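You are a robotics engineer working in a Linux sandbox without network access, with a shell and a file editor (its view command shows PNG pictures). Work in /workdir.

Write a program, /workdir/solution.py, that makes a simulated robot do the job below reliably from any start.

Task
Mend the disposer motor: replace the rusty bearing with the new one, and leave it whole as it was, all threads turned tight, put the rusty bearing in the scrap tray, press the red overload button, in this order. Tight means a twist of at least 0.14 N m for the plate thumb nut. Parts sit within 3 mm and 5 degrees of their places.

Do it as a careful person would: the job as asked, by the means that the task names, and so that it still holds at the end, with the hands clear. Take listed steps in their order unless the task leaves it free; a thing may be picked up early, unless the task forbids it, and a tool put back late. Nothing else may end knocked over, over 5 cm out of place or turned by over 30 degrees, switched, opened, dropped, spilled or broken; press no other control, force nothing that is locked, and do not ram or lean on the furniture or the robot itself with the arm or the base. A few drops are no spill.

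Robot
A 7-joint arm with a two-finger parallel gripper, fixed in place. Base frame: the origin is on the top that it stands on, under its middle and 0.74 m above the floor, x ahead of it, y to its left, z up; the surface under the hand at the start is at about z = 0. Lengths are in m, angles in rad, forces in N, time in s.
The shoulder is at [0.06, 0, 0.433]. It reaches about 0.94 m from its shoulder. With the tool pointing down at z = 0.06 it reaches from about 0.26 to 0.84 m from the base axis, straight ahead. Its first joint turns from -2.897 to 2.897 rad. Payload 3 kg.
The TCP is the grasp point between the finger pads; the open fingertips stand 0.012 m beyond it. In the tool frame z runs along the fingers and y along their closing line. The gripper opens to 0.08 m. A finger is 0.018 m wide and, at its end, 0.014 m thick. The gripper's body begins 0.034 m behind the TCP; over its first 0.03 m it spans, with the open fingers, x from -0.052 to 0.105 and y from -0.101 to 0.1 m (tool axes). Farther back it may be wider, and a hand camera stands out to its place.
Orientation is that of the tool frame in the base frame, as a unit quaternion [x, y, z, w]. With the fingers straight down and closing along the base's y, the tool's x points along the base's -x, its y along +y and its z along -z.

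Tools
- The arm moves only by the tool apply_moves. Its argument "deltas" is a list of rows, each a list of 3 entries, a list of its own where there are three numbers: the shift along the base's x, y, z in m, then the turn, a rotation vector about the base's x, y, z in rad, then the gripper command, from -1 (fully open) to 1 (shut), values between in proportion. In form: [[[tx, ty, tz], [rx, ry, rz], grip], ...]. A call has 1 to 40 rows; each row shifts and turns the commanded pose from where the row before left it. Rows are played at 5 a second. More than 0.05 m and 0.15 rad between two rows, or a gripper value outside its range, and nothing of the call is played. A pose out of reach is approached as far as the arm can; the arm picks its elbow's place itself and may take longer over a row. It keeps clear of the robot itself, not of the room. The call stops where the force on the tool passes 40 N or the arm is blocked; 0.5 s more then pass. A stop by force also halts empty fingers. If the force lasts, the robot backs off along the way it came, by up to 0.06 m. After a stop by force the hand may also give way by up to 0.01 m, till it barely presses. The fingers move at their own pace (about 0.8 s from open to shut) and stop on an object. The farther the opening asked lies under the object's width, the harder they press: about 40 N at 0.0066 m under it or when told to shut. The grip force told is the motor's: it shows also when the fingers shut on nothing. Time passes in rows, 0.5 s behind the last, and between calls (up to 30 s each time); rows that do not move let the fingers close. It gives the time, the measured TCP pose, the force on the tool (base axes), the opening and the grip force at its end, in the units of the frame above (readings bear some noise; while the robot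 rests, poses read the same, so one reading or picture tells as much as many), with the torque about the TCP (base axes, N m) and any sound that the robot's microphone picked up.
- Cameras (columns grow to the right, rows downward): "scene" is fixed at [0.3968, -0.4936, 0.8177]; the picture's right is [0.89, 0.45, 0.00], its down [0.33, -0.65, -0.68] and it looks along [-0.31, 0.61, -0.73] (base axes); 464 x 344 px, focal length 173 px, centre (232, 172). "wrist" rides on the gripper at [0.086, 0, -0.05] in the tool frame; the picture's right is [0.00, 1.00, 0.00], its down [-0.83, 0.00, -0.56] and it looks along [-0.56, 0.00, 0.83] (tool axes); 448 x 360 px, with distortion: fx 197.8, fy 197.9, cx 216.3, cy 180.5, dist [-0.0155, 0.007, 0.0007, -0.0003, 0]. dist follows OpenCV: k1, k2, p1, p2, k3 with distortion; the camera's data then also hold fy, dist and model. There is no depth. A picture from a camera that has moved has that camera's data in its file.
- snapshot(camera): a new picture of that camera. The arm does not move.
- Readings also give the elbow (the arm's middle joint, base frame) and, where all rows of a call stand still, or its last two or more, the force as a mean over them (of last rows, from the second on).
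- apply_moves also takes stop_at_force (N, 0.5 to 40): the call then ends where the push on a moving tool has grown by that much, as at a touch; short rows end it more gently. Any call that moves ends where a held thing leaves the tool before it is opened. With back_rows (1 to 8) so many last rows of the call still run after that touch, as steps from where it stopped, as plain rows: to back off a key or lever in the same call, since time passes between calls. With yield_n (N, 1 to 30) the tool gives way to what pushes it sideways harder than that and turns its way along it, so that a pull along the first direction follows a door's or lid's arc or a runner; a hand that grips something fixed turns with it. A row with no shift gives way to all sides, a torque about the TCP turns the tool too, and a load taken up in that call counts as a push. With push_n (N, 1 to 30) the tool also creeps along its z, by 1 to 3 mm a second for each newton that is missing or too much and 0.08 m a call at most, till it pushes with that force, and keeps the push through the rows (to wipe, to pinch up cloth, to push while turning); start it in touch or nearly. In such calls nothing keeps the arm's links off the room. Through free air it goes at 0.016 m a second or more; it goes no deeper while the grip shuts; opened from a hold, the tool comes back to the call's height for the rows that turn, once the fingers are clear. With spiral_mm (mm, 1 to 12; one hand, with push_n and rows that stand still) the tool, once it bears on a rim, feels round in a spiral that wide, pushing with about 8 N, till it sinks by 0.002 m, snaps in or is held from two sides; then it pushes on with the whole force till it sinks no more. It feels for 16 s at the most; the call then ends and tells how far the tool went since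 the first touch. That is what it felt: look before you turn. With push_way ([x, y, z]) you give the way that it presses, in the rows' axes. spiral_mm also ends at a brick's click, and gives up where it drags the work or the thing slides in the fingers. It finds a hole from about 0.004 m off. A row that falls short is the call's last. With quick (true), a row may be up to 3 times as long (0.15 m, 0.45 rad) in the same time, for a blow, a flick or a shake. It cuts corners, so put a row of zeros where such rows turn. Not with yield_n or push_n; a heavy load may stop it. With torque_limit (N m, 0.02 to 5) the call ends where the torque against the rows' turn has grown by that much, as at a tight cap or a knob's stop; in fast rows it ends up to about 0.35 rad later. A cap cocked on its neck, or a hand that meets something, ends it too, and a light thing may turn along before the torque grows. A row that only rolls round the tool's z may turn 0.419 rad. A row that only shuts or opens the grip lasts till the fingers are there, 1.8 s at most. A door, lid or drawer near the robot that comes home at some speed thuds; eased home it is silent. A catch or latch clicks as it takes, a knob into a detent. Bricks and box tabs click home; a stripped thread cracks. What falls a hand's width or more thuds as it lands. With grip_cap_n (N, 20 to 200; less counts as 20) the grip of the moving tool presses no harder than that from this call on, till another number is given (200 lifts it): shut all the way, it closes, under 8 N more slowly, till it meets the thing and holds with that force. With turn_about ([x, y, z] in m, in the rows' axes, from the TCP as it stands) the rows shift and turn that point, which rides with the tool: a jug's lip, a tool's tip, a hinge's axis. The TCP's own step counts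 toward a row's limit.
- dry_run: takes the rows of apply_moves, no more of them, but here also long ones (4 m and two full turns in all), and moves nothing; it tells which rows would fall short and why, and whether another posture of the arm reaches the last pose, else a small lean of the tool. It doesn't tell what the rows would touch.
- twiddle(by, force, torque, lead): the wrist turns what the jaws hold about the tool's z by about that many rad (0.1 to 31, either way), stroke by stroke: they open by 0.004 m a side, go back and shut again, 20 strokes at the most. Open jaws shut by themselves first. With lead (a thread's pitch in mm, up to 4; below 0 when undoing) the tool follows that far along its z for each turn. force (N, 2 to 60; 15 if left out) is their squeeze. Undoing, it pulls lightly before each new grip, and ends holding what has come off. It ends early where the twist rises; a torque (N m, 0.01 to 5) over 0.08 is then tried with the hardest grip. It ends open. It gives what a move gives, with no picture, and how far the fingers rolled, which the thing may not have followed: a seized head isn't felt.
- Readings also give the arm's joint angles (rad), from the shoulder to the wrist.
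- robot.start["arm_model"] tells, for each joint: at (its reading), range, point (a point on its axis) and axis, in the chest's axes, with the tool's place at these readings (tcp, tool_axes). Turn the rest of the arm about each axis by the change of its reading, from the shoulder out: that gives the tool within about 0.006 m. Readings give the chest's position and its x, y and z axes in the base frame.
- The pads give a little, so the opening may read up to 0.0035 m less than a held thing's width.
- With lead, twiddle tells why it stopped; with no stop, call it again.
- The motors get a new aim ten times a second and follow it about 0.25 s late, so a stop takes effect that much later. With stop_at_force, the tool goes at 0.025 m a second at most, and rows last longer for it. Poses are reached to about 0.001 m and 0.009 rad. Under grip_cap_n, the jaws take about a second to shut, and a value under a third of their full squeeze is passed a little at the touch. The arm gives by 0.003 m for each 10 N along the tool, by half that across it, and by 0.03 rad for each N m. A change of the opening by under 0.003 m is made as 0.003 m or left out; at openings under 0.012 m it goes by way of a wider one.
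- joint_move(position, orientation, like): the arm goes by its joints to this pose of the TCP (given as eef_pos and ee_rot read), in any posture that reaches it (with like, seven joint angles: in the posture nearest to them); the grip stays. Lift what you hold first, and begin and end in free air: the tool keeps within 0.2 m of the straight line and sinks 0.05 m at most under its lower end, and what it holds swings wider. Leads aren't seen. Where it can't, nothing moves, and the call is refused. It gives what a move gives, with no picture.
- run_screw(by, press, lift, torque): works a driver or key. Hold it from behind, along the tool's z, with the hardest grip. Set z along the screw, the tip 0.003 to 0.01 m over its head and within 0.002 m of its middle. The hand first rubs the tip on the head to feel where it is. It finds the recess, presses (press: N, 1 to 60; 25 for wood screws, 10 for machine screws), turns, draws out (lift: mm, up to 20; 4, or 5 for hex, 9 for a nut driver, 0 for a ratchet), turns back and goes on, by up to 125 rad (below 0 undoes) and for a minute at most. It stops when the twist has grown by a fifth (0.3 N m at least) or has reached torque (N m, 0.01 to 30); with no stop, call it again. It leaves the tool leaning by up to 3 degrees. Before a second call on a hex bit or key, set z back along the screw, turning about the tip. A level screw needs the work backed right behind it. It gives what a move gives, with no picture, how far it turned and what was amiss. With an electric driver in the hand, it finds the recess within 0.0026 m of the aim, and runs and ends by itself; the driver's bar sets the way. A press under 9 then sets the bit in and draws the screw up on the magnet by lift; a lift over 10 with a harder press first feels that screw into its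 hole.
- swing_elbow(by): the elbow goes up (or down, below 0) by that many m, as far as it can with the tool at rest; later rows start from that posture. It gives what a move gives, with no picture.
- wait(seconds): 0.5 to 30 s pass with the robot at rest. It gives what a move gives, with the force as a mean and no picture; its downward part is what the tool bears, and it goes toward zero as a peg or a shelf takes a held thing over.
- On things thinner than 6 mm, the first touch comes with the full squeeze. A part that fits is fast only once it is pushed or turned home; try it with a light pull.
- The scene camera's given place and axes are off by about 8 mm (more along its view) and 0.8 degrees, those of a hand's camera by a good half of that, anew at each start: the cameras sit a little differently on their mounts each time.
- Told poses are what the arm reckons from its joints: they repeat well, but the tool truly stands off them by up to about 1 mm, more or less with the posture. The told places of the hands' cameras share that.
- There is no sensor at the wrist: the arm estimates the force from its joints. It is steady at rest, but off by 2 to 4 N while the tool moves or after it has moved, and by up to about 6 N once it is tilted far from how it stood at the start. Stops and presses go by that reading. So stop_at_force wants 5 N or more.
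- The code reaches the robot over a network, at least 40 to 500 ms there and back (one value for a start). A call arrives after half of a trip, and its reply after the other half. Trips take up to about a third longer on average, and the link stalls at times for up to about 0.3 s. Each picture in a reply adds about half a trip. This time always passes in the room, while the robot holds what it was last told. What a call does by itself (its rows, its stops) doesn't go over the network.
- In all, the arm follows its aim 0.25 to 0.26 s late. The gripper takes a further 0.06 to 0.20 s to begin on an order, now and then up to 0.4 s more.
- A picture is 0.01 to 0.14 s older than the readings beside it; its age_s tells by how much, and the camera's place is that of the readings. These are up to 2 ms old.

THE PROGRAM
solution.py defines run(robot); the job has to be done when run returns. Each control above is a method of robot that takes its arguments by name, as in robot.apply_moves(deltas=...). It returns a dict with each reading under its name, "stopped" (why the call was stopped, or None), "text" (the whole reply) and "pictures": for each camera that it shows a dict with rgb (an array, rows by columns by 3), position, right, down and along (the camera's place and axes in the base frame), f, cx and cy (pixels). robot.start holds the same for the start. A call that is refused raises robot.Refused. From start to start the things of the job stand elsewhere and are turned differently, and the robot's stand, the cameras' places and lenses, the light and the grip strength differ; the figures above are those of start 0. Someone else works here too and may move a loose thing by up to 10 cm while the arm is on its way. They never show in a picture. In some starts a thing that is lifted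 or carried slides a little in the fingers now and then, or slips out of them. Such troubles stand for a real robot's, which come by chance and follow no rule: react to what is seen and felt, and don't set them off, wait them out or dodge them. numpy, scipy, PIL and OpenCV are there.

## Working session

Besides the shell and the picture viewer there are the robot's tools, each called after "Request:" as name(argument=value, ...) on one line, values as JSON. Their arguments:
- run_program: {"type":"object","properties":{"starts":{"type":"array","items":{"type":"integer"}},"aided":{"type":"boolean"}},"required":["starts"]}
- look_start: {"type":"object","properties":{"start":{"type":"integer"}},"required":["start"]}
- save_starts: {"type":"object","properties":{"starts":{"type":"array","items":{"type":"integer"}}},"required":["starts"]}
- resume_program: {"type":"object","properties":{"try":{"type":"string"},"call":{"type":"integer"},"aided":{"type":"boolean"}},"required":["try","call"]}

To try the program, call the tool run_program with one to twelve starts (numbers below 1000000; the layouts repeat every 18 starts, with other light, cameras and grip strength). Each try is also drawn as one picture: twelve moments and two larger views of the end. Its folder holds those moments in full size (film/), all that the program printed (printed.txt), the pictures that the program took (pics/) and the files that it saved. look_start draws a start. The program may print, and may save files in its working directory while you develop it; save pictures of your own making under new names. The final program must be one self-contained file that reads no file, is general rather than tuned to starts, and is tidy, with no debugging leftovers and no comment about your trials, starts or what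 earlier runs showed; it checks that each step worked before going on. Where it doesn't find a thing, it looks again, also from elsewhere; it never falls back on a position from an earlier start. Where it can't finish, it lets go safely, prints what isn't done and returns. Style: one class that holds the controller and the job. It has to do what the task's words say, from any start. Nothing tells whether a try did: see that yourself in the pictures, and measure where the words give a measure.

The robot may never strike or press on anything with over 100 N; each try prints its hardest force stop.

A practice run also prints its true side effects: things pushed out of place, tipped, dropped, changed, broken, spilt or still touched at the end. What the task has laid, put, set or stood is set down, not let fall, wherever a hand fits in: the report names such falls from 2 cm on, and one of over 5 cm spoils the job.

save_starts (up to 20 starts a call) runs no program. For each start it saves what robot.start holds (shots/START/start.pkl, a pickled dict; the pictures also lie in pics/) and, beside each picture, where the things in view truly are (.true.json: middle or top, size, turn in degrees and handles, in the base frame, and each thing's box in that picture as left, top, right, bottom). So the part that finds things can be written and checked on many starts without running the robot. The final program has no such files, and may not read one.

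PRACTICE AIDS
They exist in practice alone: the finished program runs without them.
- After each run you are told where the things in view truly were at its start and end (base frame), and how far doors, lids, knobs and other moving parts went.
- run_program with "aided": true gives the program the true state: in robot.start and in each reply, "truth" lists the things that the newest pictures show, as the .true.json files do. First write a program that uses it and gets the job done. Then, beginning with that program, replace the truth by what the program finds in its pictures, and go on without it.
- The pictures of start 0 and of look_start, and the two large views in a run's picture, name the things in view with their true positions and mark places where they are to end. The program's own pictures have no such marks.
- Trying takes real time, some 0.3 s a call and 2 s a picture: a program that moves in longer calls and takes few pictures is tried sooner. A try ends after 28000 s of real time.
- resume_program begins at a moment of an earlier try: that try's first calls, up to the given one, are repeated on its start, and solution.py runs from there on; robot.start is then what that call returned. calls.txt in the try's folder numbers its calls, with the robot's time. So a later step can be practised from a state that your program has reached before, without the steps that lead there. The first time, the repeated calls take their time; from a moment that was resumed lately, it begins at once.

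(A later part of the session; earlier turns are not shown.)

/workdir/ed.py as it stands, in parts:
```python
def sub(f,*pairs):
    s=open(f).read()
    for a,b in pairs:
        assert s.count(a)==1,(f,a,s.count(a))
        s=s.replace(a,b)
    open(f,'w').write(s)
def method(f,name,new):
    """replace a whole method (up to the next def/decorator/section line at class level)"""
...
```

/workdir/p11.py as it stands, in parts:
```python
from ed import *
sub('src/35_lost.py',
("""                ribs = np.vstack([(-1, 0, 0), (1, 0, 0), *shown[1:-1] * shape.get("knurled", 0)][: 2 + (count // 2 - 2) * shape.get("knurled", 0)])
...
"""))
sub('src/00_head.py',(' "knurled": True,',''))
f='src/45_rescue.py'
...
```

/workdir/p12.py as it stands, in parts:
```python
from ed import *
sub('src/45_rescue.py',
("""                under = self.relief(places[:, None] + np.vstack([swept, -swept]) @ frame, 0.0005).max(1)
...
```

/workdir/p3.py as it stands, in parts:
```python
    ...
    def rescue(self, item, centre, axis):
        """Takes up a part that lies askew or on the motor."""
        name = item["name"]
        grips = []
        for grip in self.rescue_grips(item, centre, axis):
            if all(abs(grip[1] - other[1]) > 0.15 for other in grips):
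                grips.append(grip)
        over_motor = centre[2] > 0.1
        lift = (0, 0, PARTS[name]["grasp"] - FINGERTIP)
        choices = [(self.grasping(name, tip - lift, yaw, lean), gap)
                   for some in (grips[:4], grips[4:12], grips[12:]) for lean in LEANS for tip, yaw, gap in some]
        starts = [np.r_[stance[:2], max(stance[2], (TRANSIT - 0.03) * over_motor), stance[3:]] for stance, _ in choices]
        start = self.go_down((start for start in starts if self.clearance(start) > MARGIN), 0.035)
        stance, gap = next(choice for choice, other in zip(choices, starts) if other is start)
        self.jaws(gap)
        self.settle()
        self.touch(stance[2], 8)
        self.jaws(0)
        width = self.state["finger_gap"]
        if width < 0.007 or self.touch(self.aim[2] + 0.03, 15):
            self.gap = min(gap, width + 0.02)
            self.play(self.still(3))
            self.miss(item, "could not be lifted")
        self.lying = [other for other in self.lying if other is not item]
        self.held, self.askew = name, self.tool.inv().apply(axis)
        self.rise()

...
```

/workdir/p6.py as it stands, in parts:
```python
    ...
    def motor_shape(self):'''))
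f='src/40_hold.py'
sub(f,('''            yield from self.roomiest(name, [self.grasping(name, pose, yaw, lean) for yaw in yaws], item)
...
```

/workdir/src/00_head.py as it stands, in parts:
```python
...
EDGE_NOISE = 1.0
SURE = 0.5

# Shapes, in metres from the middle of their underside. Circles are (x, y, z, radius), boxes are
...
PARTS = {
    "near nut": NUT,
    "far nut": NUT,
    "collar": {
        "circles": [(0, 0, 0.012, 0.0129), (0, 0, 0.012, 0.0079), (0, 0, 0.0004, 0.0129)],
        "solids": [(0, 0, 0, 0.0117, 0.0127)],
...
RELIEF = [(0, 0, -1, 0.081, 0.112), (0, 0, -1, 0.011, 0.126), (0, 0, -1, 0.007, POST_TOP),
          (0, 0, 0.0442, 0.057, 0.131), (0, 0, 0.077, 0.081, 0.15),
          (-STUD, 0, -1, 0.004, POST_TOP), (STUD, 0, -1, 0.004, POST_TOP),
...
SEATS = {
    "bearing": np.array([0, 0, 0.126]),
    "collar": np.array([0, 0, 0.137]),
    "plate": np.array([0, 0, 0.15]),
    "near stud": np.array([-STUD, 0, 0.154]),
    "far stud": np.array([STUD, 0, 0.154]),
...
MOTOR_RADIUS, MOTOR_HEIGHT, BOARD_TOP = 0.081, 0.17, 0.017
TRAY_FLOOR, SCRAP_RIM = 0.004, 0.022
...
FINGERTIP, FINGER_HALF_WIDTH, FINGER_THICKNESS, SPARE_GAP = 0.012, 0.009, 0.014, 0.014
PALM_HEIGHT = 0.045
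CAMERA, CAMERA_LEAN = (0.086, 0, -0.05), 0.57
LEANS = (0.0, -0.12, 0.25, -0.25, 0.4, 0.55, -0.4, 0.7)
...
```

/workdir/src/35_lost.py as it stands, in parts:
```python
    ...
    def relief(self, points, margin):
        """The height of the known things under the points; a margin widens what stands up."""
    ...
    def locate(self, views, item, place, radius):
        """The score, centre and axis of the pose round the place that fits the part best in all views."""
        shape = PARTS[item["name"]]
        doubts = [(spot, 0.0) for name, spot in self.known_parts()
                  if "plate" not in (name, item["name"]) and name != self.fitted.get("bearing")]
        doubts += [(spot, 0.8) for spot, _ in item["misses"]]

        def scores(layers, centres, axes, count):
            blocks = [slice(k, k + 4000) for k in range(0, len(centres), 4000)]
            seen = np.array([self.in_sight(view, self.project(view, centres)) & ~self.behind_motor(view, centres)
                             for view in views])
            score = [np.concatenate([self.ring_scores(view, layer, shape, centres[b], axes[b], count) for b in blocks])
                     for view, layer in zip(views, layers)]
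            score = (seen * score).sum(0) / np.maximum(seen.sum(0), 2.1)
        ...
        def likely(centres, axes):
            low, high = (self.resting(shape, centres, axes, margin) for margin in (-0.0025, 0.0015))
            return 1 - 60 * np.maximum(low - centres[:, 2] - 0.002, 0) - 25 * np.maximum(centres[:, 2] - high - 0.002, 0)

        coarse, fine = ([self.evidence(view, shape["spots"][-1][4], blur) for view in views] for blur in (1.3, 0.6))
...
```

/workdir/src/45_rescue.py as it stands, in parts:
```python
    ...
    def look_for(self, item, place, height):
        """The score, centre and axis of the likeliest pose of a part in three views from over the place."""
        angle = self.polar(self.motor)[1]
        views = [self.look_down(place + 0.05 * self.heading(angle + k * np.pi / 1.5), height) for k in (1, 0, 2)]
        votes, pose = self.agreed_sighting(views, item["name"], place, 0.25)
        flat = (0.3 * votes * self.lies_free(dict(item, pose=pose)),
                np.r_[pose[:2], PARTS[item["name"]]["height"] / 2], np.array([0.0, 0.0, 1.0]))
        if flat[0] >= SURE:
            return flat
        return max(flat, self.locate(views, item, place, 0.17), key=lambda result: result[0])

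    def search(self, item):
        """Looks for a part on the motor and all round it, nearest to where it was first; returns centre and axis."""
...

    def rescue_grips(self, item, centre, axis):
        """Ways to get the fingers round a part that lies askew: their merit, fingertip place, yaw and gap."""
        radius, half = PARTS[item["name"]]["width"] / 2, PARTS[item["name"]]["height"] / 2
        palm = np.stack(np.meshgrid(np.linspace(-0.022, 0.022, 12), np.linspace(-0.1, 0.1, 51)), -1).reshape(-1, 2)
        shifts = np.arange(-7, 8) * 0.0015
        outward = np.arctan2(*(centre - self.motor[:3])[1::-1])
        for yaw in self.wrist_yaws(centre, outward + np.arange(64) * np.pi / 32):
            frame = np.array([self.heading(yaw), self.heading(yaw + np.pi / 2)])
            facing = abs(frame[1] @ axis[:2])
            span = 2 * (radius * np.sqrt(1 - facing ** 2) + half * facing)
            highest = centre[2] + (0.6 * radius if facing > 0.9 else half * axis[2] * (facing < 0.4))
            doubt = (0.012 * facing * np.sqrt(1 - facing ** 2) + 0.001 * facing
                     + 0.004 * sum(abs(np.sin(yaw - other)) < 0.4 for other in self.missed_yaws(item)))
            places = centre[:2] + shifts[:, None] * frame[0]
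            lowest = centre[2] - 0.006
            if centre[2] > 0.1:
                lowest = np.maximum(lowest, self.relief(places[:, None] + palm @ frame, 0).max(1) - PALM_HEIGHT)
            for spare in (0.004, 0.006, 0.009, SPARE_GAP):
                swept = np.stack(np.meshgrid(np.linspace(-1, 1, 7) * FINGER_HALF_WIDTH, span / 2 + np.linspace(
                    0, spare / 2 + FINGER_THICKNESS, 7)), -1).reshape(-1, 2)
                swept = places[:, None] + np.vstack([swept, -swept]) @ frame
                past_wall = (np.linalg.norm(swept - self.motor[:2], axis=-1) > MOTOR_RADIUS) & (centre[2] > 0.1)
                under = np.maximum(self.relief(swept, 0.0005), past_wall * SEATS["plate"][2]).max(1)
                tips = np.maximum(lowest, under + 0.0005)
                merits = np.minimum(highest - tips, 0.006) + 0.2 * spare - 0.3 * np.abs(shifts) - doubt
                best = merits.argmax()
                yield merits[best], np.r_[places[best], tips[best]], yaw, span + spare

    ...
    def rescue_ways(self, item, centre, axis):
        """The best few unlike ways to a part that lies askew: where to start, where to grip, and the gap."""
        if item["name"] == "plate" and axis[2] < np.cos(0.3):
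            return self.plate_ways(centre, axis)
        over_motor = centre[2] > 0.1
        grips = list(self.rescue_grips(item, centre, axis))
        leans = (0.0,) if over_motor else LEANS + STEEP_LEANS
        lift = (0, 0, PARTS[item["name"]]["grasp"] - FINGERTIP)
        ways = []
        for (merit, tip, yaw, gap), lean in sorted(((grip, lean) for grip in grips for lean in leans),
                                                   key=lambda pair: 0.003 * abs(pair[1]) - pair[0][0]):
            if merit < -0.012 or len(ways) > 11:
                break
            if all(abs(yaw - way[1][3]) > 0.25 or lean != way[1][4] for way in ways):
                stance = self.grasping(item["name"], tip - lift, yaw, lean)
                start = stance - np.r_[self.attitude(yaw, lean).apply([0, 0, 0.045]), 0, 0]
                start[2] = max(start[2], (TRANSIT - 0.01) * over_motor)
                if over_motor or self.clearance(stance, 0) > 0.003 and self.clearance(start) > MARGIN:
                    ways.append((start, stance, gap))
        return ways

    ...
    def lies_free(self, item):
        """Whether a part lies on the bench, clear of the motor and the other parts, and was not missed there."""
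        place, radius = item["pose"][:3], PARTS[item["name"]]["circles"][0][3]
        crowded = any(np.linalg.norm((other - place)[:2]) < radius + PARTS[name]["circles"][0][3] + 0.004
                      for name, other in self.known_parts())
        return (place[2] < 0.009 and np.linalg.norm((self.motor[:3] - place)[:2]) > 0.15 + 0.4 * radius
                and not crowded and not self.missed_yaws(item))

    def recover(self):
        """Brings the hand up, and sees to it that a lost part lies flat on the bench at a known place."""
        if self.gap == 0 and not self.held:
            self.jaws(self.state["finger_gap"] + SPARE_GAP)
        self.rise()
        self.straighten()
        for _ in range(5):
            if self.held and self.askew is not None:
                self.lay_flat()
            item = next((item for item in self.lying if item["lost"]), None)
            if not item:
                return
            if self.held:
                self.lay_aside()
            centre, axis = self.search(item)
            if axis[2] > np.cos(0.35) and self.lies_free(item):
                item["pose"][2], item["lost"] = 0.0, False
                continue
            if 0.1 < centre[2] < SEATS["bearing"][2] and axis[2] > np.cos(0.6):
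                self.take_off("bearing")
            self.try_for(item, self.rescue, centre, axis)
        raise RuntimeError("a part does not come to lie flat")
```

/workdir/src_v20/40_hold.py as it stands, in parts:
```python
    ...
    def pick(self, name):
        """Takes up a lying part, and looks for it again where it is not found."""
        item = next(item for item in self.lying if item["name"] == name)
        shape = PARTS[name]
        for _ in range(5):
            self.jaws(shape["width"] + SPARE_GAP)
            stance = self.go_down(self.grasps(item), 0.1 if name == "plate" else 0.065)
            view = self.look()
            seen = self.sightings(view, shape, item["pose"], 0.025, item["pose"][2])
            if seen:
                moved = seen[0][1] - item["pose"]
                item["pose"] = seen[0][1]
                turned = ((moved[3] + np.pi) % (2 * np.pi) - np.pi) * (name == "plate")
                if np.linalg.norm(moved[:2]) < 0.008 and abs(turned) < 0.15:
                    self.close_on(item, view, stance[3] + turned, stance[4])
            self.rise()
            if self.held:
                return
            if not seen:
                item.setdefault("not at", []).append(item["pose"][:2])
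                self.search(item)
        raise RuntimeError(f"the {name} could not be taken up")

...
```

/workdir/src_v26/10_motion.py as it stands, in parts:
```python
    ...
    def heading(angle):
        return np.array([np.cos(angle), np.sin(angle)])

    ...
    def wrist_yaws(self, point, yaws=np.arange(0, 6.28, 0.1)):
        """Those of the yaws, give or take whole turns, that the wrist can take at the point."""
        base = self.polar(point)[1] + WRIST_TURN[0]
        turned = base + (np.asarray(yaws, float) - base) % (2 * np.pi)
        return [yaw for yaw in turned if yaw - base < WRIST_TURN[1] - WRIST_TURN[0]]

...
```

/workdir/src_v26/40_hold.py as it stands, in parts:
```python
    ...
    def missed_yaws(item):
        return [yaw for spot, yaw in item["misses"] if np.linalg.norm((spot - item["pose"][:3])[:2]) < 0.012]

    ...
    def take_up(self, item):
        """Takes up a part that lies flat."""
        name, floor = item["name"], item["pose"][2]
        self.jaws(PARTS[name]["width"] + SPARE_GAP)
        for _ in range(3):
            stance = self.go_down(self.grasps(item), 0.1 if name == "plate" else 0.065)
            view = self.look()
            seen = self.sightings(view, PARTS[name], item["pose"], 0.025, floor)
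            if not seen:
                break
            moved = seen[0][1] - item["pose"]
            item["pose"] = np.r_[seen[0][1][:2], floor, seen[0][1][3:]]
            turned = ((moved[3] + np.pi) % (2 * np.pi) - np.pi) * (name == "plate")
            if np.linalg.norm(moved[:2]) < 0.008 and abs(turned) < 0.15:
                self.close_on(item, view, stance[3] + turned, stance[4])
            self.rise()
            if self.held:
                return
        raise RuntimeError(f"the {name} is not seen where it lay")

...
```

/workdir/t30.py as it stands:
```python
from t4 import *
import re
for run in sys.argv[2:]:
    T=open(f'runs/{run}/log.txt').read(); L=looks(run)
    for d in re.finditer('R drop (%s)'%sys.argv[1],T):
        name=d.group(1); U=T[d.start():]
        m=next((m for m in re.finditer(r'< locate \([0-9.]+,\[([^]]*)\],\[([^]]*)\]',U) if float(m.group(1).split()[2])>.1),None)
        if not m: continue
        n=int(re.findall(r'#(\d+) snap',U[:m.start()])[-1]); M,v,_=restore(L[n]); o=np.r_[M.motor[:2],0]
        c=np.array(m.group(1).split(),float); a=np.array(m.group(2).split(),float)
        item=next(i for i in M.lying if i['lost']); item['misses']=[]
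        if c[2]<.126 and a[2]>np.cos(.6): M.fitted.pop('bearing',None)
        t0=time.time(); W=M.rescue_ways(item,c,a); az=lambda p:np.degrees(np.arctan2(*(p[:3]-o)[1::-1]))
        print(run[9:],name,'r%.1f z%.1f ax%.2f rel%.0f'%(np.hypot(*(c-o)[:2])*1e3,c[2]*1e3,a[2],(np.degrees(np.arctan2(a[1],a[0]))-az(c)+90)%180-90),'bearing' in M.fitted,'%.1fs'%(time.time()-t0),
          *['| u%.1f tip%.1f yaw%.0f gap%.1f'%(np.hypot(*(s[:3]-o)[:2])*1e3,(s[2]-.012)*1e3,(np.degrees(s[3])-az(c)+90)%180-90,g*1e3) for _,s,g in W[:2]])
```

```bash
cd /workdir && awk '/R drop collar/{p=1} p' runs/027_start7/log.txt | grep -v "dry\|sightings\| snap\|^ *fit" | awk '/> take_off/{q=1} q' | head -22 | sed -E 's/ j=\[[^]]*\]//' | cut -c1-200; python3 t31.py 027_start1:rusty:0 | cut -c1-200; for r in 1 11 2 3 4 5; do python3 t31.py 027_start$r:collar:0 | head -2 | tr '\n' ' ' | sed -E 's/motor yaw [-0-9]* *\|[^|]*//' | cut -c1-250; echo; done
```

```text
> take_off bearing
 #240 apply t=495 n=3  p=[0.5366 0.0728 0.2148] f=[1.7,0.3,-2.0] tz=-0.03 gap=0.049
 #241 apply t=499 n=15  p=[0.5054 0.1154 0.2147] f=[1.7,-0.8,0.2] tz=-0.21 gap=0.049
 #243 apply t=501 n=2  p=[0.5050 0.1146 0.1873] f=[1.4,-0.2,-0.5] tz=-0.21 gap=0.049
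 #244 apply t=502 n=2  p=[0.5053 0.1140 0.1883] f=[1.4,-0.7,-1.3] tz=-0.32 gap=0.049
 #245 apply t=507 n=18 {'stop_at_force': 8} p=[0.5057 0.1143 0.1407] f=[0.9,-0.7,-0.5] tz=0.01 gap=0.049
 #246 apply t=509 n=4  p=[0.5056 0.1142 0.1407] f=[0.8,-0.6,-0.5] tz=0.00 gap=0.0338
 #247 apply t=512 n=12 {'stop_at_force': 20} p=[0.5054 0.1143 0.1909] f=[2.0,-1.7,-0.7] tz=-0.24 gap=0.0 stopped in row 12: the held thing left the tool; the commanded pose is now the measured one
 !! take_off RuntimeError('the rusty bearing slipped out of the fingers')
#248 apply t=514 n=3  p=[0.5054 0.1144 0.1908] f=[2.1,-1.6,-0.7] tz=-0.24 gap=0.0141
#249 apply t=515 n=2  p=[0.5052 0.1139 0.2149] f=[1.7,-1.3,-1.1] tz=-0.25 gap=0.0141
#250 swing t=516 n=0 {'by': 0.2} p=[0.5053 0.1139 0.2149] f=[1.7,-1.4,-1.2] tz=-0.25 gap=0.0141 out of reach, approached as far as the arm can: row 1
> search {name:collar,pose:[0.5137 0.0867 0.1127 0.0000 0.0000 0.0000],lost:True,misses:()}
 #251 apply t=518 n=3  p=[0.5053 0.1139 0.2149] f=[1.8,-1.3,-1.1] tz=-0.26 gap=0.0798
 #252 apply t=522 n=14  p=[0.5131 0.1648 0.2153] f=[1.6,-1.4,-1.4] tz=-0.18 gap=0.0798
 #254 apply t=524 n=4  p=[0.5979 0.1376 0.2149] f=[1.0,0.3,-1.6] tz=-0.09 gap=0.0798
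 #256 apply t=526 n=4  p=[0.5369 0.0719 0.2152] f=[0.7,0.2,-1.8] tz=-0.07 gap=0.0798
 < agreed_sighting (0.2787,[0.6384 0.3071 0.0000 0.0000 0.0000 0.0000])
 < locate (0.6333,[0.5135 0.0867 0.1190],[-0.0359 0.0299 0.9989])
< search ([0.5135 0.0867 0.1190],[-0.0359 0.0299 0.9989])
> take_off bearing
> rescue {name:collar,pose:[0.5135 0.0867 0.1130 0.0000 0.0000 0.0000],lost:True,misses:()} [0.5135 0.0867 0.1190] [-0.0359 0.0299 0.9989]
027_start1 rusty true ('r22.3 az-42 z130.0', 122) est r20.4 az-41 z129.1 axis az-15 z0.41 motor yaw -6
 | r20.7 az-41 z193.9 gap=0.0486     yaw -19 | r20.0 az-41 z146.1 gap=0.0486 STOP | r20.0 az-42 z146.1 gap=0.0     !! rescue Ru
027_start1 rusty true ('r24.9 az-34 z126.0', 144) est r106.8 az-143 z32.7 axis az-94 z0.56 motor yaw -6
 | r136.0 az-139 z66.1 gap=0.049     yaw 59 | r107.6 az-143 z29.6 gap=0.049  | r107.6 az-143 z29.5 gap=0.0     !! rescue Ru
027_start1 collar true ('r30.8 az-102 z126.0', 132) est r29.7 az-103 z125.3 axis az-109 z0.66 | r21.6 az-103 z120.6 gap=0.0326  | r21.5 az-103 z120.7 gap=0.0251  | r21.6 az-102 z192.9 gap=0.0251     > lay_flat 

027_start11 collar true ('r28.7 az-72 z118.0', 180) est r28.7 az-71 z118.4 axis az174 z1.00 | r18.1 az-72 z121.1 gap=0.04  | r17.9 az-71 z121.2 gap=0.0215  | r17.8 az-71 z193.3 gap=0.0215     > lay_flat 

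027_start2 collar true ('r31.1 az19 z125.0', 38) est r31.5 az19 z123.8 axis az-148 z0.79 | r23.0 az19 z126.6 gap=0.0317 STOP | r22.9 az18 z126.6 gap=0.0246  | r22.5 az19 z192.9 gap=0.0245     > lay_flat 

027_start3 collar true ('r32.3 az-55 z125.0', 138) est r32.9 az-54 z124.8 axis az123 z0.75 | r22.4 az-54 z121.5 gap=0.0319  | r22.4 az-54 z121.3 gap=0.0245  | r22.9 az-56 z193.3 gap=0.0245     > lay_flat 

027_start4 collar true ('r27.5 az38 z125.0', 90) est r26.7 az39 z126.6 axis az68 z0.07 | r22.8 az40 z127.6 gap=0.0328 STOP | r22.8 az40 z128.1 gap=0.0252  | r22.6 az39 z192.3 gap=0.0248     > lay_flat 

027_start5 collar true ('r23.5 az-60 z125.0', 90) est r23.5 az-62 z125.7 axis az-52 z0.05 | r21.3 az-61 z127.1 gap=0.034 STOP | r21.4 az-62 z127.1 gap=0.0241  | r21.7 az-60 z192.7 gap=0.0241     > lay_flat 
```

```bash
cd /workdir && cat > p13.py <<'E'
from ed import *
f='src/45_rescue.py'
sub(f,("""        flat = (0.3 * votes * self.lies_free(dict(item, pose=pose)),
                np.r_[pose[:2], PARTS[item["name"]]["height"] / 2], np.array([0.0, 0.0, 1.0]))
""","""        votes *= MISS_TRUST ** len(self.missed_yaws(dict(item, pose=pose))) * (self.relief(pose, 0.012) == 0)
        flat = (0.3 * votes, np.r_[pose[:2], PARTS[item["name"]]["height"] / 2], np.array([0.0, 0.0, 1.0]))
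"""),
("item = next((item for item in self.lying if item[\"lost\"]), None)","item = next((item for item in self.lying[::-1] if item[\"lost\"]), None)"),
("if merit < -0.012 or len(ways) > 11:","if merit < -0.03 or len(ways) > 11:"))
method(f,'rescue_grips','''
    def fingertip_heights(self, places, frame, span, gap, over_motor):
        """How low the tapered fingers get at each place, as they close from the gap to the span."""
        across = np.linspace(span / 2, gap / 2 + FINGER_THICKNESS + 0.006, 11)
        swept = np.stack(np.meshgrid(np.linspace(-1, 1, 7) * FINGER_HALF_WIDTH, np.r_[across, -across]), -1)
        swept = swept.reshape(-1, 2)
        points = places[:, None] + swept @ frame
        heights = self.relief(points, 0.0005)
        if over_motor:
            past_wall = np.linalg.norm(points - self.motor[:2], axis=-1) > MOTOR_RADIUS
            heights = np.maximum(heights, past_wall * SEATS["plate"][2])
        taper = np.maximum(np.abs(swept[:, 1]) - gap / 2 - FINGER_THICKNESS - 0.001, 0) / FINGER_TAPER
        return (heights - taper).max(1) + 0.0005

    def rescue_grips(self, item, centre, axis):
        """Ways to get the fingers round a part that lies askew: their merit, fingertip place, yaw and gap."""
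        radius, half = PARTS[item["name"]]["width"] / 2, PARTS[item["name"]]["height"] / 2
        palm = np.stack(np.meshgrid(np.linspace(-0.022, 0.022, 12), np.linspace(-0.1, 0.1, 51)), -1).reshape(-1, 2)
        shifts = np.linspace(-1, 1, 19) * (FINGER_HALF_WIDTH + 0.25 * radius)
        outward = np.arctan2(*(centre - self.motor[:3])[1::-1])
        over_motor = centre[2] > 0.1
        for yaw in self.wrist_yaws(centre, outward + np.arange(64) * np.pi / 32):
            frame = np.array([self.heading(yaw), self.heading(yaw + np.pi / 2)])
            facing = abs(frame[1] @ axis[:2])
            span = 2 * (radius * np.sqrt(1 - facing ** 2) + half * facing)
            highest = centre[2] + (0.6 * radius if facing > 0.9 else half * axis[2] * (facing < 0.4))
            doubt = (0.012 * facing * np.sqrt(1 - facing ** 2) + 0.001 * facing
                     + 0.004 * sum(abs(np.sin(yaw - other)) < 0.4 for other in self.missed_yaws(item)))
            places = centre[:2] + shifts[:, None] * frame[0]
            lowest = centre[2] - 0.006
            if over_motor:
                lowest = np.maximum(lowest, self.relief(places[:, None] + palm @ frame, 0).max(1) - PALM_HEIGHT)
            for spare in (0.004, 0.006, 0.009, SPARE_GAP):
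                tips = np.maximum(lowest, self.fingertip_heights(places, frame, span, span + spare, over_motor))
                merits = (np.minimum(highest - tips, 0.006) + 2 * np.minimum(highest - tips, 0)
                          + 0.2 * spare - 0.3 * np.abs(shifts) - doubt)
                best = merits.argmax()
                yield merits[best], np.r_[places[best], tips[best]], yaw, span + spare
''')
sub('src/00_head.py',("PALM_HEIGHT = 0.045\n","FINGER_TAPER, PALM_HEIGHT = 0.3, 0.045\n"),("SURE = 0.5\n","SURE, MISS_TRUST = 0.5, 0.8\n"),("(0, 0, 0.0442, 0.057, 0.131)","(0, 0, 0.0435, 0.057, 0.131)"))
sub('src/35_lost.py',("doubts += [(spot, 0.8) for","doubts += [(spot, MISS_TRUST) for"))
sub('src/40_hold.py',("""        name, floor = item["name"], item["pose"][2]
""","""        name = item["name"]
"""),("""item["pose"], 0.025, floor)""","""item["pose"], 0.025, item["pose"][2])"""),
("""            item["pose"] = np.r_[seen[0][1][:2], floor, seen[0][1][3:]]
""","""            item["pose"] = seen[0][1]
            item["pose"][2] = TRAY_FLOOR * (item["pose"][2] > TRAY_FLOOR / 2)
"""))
E
python3 p13.py && python3 t30.py "collar|rusty bearing|new bearing" $(ls -d runs/027_* | sed 's#runs/##') 026_start3 026_start12 026_start4 026_start8| cut -d'|' -f1,2
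```

```text
0 collar r36.2 z126.0 ax0.54 rel-4 True 0.6s | u36.2 tip131.5 yaw-6 gap40.3 
0 rusty bearing r19.4 z129.7 ax0.35 rel-3 False 0.7s | u12.0 tip123.7 yaw0 gap44.5 
0 new bearing r26.6 z124.8 ax0.90 rel12 False 0.7s | u14.7 tip122.2 yaw0 gap39.8 
0 collar r26.8 z125.6 ax0.03 rel-2 True 0.7s | u22.7 tip129.5 yaw0 gap30.5 
1 collar r29.7 z125.3 ax0.66 rel-7 True 0.6s | u21.6 tip129.5 yaw0 gap31.0 
1 rusty bearing r21.5 z129.2 ax0.46 rel29 False 0.8s | u18.9 tip131.5 yaw28 gap49.2 
10 collar r29.7 z127.2 ax0.73 rel-15 True 0.8s | u29.7 tip131.5 yaw-17 gap40.2 
10 rusty bearing r29.5 z125.1 ax0.86 rel5 False 0.7s | u29.5 tip131.5 yaw6 gap49.1 
11 collar r28.6 z118.4 ax1.00 rel65 False 0.5s | u17.7 tip121.0 yaw0 gap30.2 
11 new bearing r45.4 z147.4 ax0.21 rel-7 False 0.8s | u45.4 tip141.4 yaw0 gap50.0 
11 collar r22.1 z125.8 ax0.05 rel-1 True 0.9s | u22.1 tip129.5 yaw0 gap30.1 
14 collar r32.9 z123.9 ax0.76 rel9 True 0.9s | u22.0 tip129.5 yaw0 gap31.1 
14 rusty bearing r34.8 z127.2 ax0.74 rel1 False 0.8s | u34.8 tip131.5 yaw0 gap49.2 
14 new bearing r22.9 z129.7 ax0.57 rel-24 False 0.8s | u20.2 tip131.5 yaw-22 gap49.3 
14 collar r28.8 z118.8 ax1.00 rel12 False 0.7s | u18.0 tip121.0 yaw0 gap30.1 
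2 collar r31.5 z123.8 ax0.79 rel14 True 0.9s | u21.9 tip129.5 yaw0 gap31.5 
2 rusty bearing r19.7 z129.9 ax0.02 rel9 False 0.7s | u12.3 tip123.9 yaw6 gap39.5 
2 new bearing r25.6 z125.9 ax0.95 rel-12 False 0.7s | u15.2 tip122.2 yaw0 gap39.6 
3 collar r32.9 z124.8 ax0.75 rel-3 True 0.8s | u22.0 tip129.5 yaw0 gap30.4 
3 rusty bearing r25.7 z123.9 ax0.88 rel3 False 0.7s | u15.3 tip122.2 yaw0 gap39.2 
3 new bearing r29.0 z125.7 ax0.85 rel-1 False 0.8s | u15.6 tip122.2 yaw0 gap39.1 
4 collar r26.7 z125.2 ax0.00 rel30 True 0.6s | u35.0 tip131.5 yaw-56 gap27.9 
4 rusty bearing r28.2 z125.7 ax0.86 rel-7 False 0.7s | u14.8 tip122.2 yaw0 gap39.6 
4 new bearing r25.4 z129.6 ax0.98 rel-15 False 0.5s | u25.4 tip131.5 yaw-17 gap49.1 
4 collar r126.0 z112.6 ax0.64 rel-24 True 0.0s | u132.3 tip106.4 yaw-24 gap58.8 
5 collar r23.5 z125.7 ax0.05 rel9 True 0.7s | u22.1 tip129.5 yaw0 gap31.6 
5 rusty bearing r29.5 z125.4 ax0.84 rel8 False 0.6s | u29.5 tip131.5 yaw6 gap49.2 
6 collar r27.2 z125.8 ax0.06 rel-2 True 0.8s | u21.7 tip129.5 yaw0 gap30.5 
6 rusty bearing r25.4 z124.1 ax0.84 rel9 False 0.9s | u15.0 tip122.2 yaw0 gap39.8 
6 new bearing r37.3 z175.4 ax1.00 rel58 True 0.9s | u37.3 tip169.4 yaw56 gap58.8 
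6 collar r37.3 z175.4 ax1.00 rel58 True 0.8s | u37.3 tip169.4 yaw56 gap58.8 
7 collar r28.6 z118.7 ax1.00 rel67 False 0.8s | u17.7 tip121.0 yaw0 gap30.6 
8 collar r34.4 z125.1 ax0.65 rel-6 True 0.8s | u34.4 tip131.5 yaw-6 gap40.1 
8 new bearing r95.2 z142.8 ax0.69 rel-2 False 0.8s | u95.2 tip150.5 yaw-0 gap49.3 
3 collar r65.7 z124.5 ax0.18 rel-13 True 0.8s
12 collar r80.3 z124.9 ax0.18 rel-2 True 0.8s
12 rusty bearing r72.1 z124.7 ax0.26 rel-2 True 0.8s
12 collar r72.1 z124.7 ax0.26 rel-2 True 0.5s
4 collar r29.2 z120.2 ax1.00 rel15 False 0.4s | u18.4 tip121.0 yaw0 gap30.3 
8 collar r34.2 z127.2 ax0.61 rel3 True 0.6s | u32.8 tip131.5 yaw0 gap40.5 
```

```bash
cd /workdir && cat > p14.py <<'E'
from ed import *
f='src/45_rescue.py'
method(f,'fingertip_heights','''
    def fingertip_heights(self, places, frame, span, gap, over_motor):
        """How low the fingertips get at each place, as they close from the gap to the span."""
        across = np.linspace(span / 2, gap / 2 + FINGER_THICKNESS, 7)
        swept = np.stack(np.meshgrid(np.linspace(-1, 1, 7) * FINGER_HALF_WIDTH, np.r_[across, -across]), -1)
        points = places[:, None] + swept.reshape(-1, 2) @ frame
        past_wall = over_motor & (np.linalg.norm(points - self.motor[:2], axis=-1) > MOTOR_RADIUS)
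        return np.maximum(self.relief(points, 0.0005), past_wall * SEATS["plate"][2]).max(1) + 0.0005
''')
sub(f,("""            lowest = centre[2] - 0.006
            if over_motor:
""","""            lowest = np.full(len(places), centre[2] - 0.006)
            if over_motor:
"""),("""                yield merits[best], np.r_[places[best], tips[best]], yaw, span + spare
""","""                tip = max(lowest[best], tips[best] - 0.005 * over_motor)
                yield merits[best], np.r_[places[best], tip], yaw, span + spare
"""))
sub('src/00_head.py',("FINGER_TAPER, PALM_HEIGHT = 0.3, 0.045\n","PALM_HEIGHT = 0.045\n"),("(0, 0, 0.0435, 0.057, 0.131), ","(0, 0, 0.043, 0.058, 0.127), (0, 0, 0.045, 0.056, 0.131), "))
E
grep -n "0.0435\|FINGER_TAPER" src/*.py | cut -c1-140; python3 p14.py && python3 t30.py "collar|rusty bearing|new bearing" $(ls -d runs/027_* | sed 's#runs/##') 026_start3 026_start4 026_start8| cut -d'|' -f1,2 | sed -E 's/ [0-9.]+s \|/ |/'
```

```text
src/00_head.py:69:          (0, 0, 0.0435, 0.057, 0.131), (0, 0, 0.077, 0.081, 0.15),
src/00_head.py:94:FINGER_TAPER, PALM_HEIGHT = 0.3, 0.045
src/45_rescue.py:45:        taper = np.maximum(np.abs(swept[:, 1]) - gap / 2 - FINGER_THICKNESS - 0.001, 0) / FINGER_TAPER
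0 collar r36.2 z126.0 ax0.54 rel-4 True | u24.0 tip122.5 yaw0 gap30.6 
0 rusty bearing r19.4 z129.7 ax0.35 rel-3 False | u16.4 tip123.7 yaw0 gap39.5 
0 new bearing r26.6 z124.8 ax0.90 rel12 False | u16.2 tip121.0 yaw0 gap39.8 
0 collar r26.8 z125.6 ax0.03 rel-2 True | u21.3 tip121.0 yaw0 gap30.5 
1 collar r29.7 z125.3 ax0.66 rel-7 True | u21.6 tip121.0 yaw0 gap31.0 
1 rusty bearing r21.5 z129.2 ax0.46 rel29 False | u18.9 tip126.5 yaw28 gap49.2 
10 collar r29.7 z127.2 ax0.73 rel-15 True | u29.7 tip126.5 yaw-17 gap40.2 
10 rusty bearing r29.5 z125.1 ax0.86 rel5 False | u16.1 tip121.0 yaw0 gap39.5 
11 collar r28.6 z118.4 ax1.00 rel65 False | u16.3 tip121.0 yaw0 gap40.2 
11 new bearing r45.4 z147.4 ax0.21 rel-7 False | u45.4 tip141.4 yaw0 gap50.0 
11 collar r22.1 z125.8 ax0.05 rel-1 True | u22.1 tip122.5 yaw0 gap35.1 
14 collar r32.9 z123.9 ax0.76 rel9 True | u23.4 tip122.5 yaw0 gap33.1 
14 rusty bearing r34.8 z127.2 ax0.74 rel1 False | u34.8 tip126.5 yaw0 gap49.2 
14 new bearing r22.9 z129.7 ax0.57 rel-24 False | u20.2 tip126.5 yaw-22 gap49.3 
14 collar r28.8 z118.8 ax1.00 rel12 False | u19.3 tip121.0 yaw0 gap35.1 
2 collar r31.5 z123.8 ax0.79 rel14 True | u23.3 tip122.5 yaw0 gap31.5 
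2 rusty bearing r19.7 z129.9 ax0.02 rel9 False | u13.8 tip123.9 yaw6 gap39.5 
2 new bearing r25.6 z125.9 ax0.95 rel-12 False | u16.7 tip121.0 yaw0 gap39.6 
3 collar r32.9 z124.8 ax0.75 rel-3 True | u22.0 tip122.5 yaw0 gap35.4 
3 rusty bearing r25.7 z123.9 ax0.88 rel3 False | u16.8 tip121.0 yaw0 gap39.2 
3 new bearing r29.0 z125.7 ax0.85 rel-1 False | u17.1 tip121.0 yaw0 gap39.1 
4 collar r26.7 z125.2 ax0.00 rel30 True | u35.0 tip126.5 yaw-56 gap27.9 
4 rusty bearing r28.2 z125.7 ax0.86 rel-7 False | u16.3 tip121.0 yaw0 gap39.6 
4 new bearing r25.4 z129.6 ax0.98 rel-15 False | u25.4 tip126.5 yaw-17 gap49.1 
4 collar r126.0 z112.6 ax0.64 rel-24 True | u132.3 tip106.4 yaw-24 gap58.8 
5 collar r23.5 z125.7 ax0.05 rel9 True | u20.8 tip121.0 yaw0 gap31.6 
5 rusty bearing r29.5 z125.4 ax0.84 rel8 False | u16.1 tip121.0 yaw0 gap39.7 
6 collar r27.2 z125.8 ax0.06 rel-2 True | u21.7 tip121.0 yaw0 gap30.5 
6 rusty bearing r25.4 z124.1 ax0.84 rel9 False | u16.5 tip121.0 yaw0 gap39.8 
6 new bearing r37.3 z175.4 ax1.00 rel58 True | u37.3 tip169.4 yaw56 gap58.8 
6 collar r37.3 z175.4 ax1.00 rel58 True | u37.3 tip169.4 yaw56 gap58.8 
7 collar r28.6 z118.7 ax1.00 rel67 False | u19.1 tip121.0 yaw0 gap35.6 
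8 collar r34.4 z125.1 ax0.65 rel-6 True | u23.5 tip122.5 yaw0 gap30.9 
8 new bearing r95.2 z142.8 ax0.69 rel-2 False | u95.2 tip145.5 yaw-0 gap49.3 
3 collar r65.7 z124.5 ax0.18 rel-13 True | u53.4 tip126.5 yaw0 gap34.0 
4 collar r29.2 z120.2 ax1.00 rel15 False | u18.4 tip121.0 yaw0 gap35.3 
8 collar r34.2 z127.2 ax0.61 rel3 True | u21.9 tip122.5 yaw0 gap35.5 
```

```bash
cd /workdir && python3 - <<'E'
from ed import *
sub('src/45_rescue.py',("- 0.3 * np.abs(shifts) - doubt)","- 35 * shifts ** 2 - doubt)"))
E
./build.sh final; awk 'length>120{print FILENAME": "FNR": "length}' src/*.py; python3 -m pyflakes solution.py 2>&1 | head; python3 - <<'E'
import re
s=open('/workdir/solution.py').read()
for n in sorted(set(re.findall(r'\b[A-Z][A-Z_]{2,}\b',s))):
    if len(re.findall(r'\b'+n+r'\b',s))<2 and not re.search(r'cv2\.'+n,s): print('unused',n)
for n in re.findall(r'    def (\w+)',s):
    if len(re.findall(r'\b'+n+r'\b',s))<2: print('unused',n)
print([ (m.start(),s[m.start()-40:m.end()+20]) for m in re.finditer(r'[^\n]\n    # ---',s)])
print(len(re.findall(r'\n\n\n    ',s)))
E
sed -n 64,72p src/00_head.py
```

```text
1602 solution.py
src/35_lost.py: 143: 121
python3.13: No module named pyflakes
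unused __init__
[(27144, '       return state[:6], state[6:], share\n    # -----------------------')]
0
}
OPEN_TOP = [(0, 0, 0.15, 0.081), (0, 0, 0.15, 0.077), (0, 0, 0.166, 0.0065), (*BUTTON, 0.005)]
STUD, POST_TOP = 0.069, 0.166
# The open motor's top as rings (x, y, inner radius, outer radius, height).
RELIEF = [(0, 0, -1, 0.081, 0.112), (0, 0, -1, 0.011, 0.126), (0, 0, -1, 0.007, POST_TOP),
          (0, 0, 0.043, 0.058, 0.127), (0, 0, 0.045, 0.056, 0.131), (0, 0, 0.077, 0.081, 0.15),
          (-STUD, 0, -1, 0.004, POST_TOP), (STUD, 0, -1, 0.004, POST_TOP),
          (*BUTTON[:2], -1, 0.012, 0.149), (*BUTTON[:2], -1, 0.005, BUTTON[2])]
SEATS = {
```

```bash
cd /workdir && echo >> src/20_vision.py && python3 - <<'E'
from ed import *
sub('src/35_lost.py',("""            return 1 - 60 * np.maximum(low - centres[:, 2] - 0.002, 0) - 25 * np.maximum(centres[:, 2] - high - 0.002, 0)
""","""            sunk, afloat = low - centres[:, 2], centres[:, 2] - high
            return 1 - 60 * np.maximum(sunk - 0.002, 0) - 25 * np.maximum(afloat - 0.002, 0)
"""))
s=open('e7.py').read()
s=s[:s.index('SEED=3')]+'''SEED=4
IN,RIM,FAR=(.015,.06),(.075,.12),(.13,.25)
ZONES={'off near stud':[RIM,FAR],'off collar':[IN,RIM],'off bearing':[IN,IN,FAR],'on bearing':[IN,FAR,FAR,RIM],'on collar':[IN,FAR],'on plate':[(.02,.2)],'on far stud':[RIM,FAR]}
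'''
s=s.replace('+55','+80')
open('e7.py','w').write(s)
E
./build.sh dev e7.py
```

```text
1706 solution.py
```

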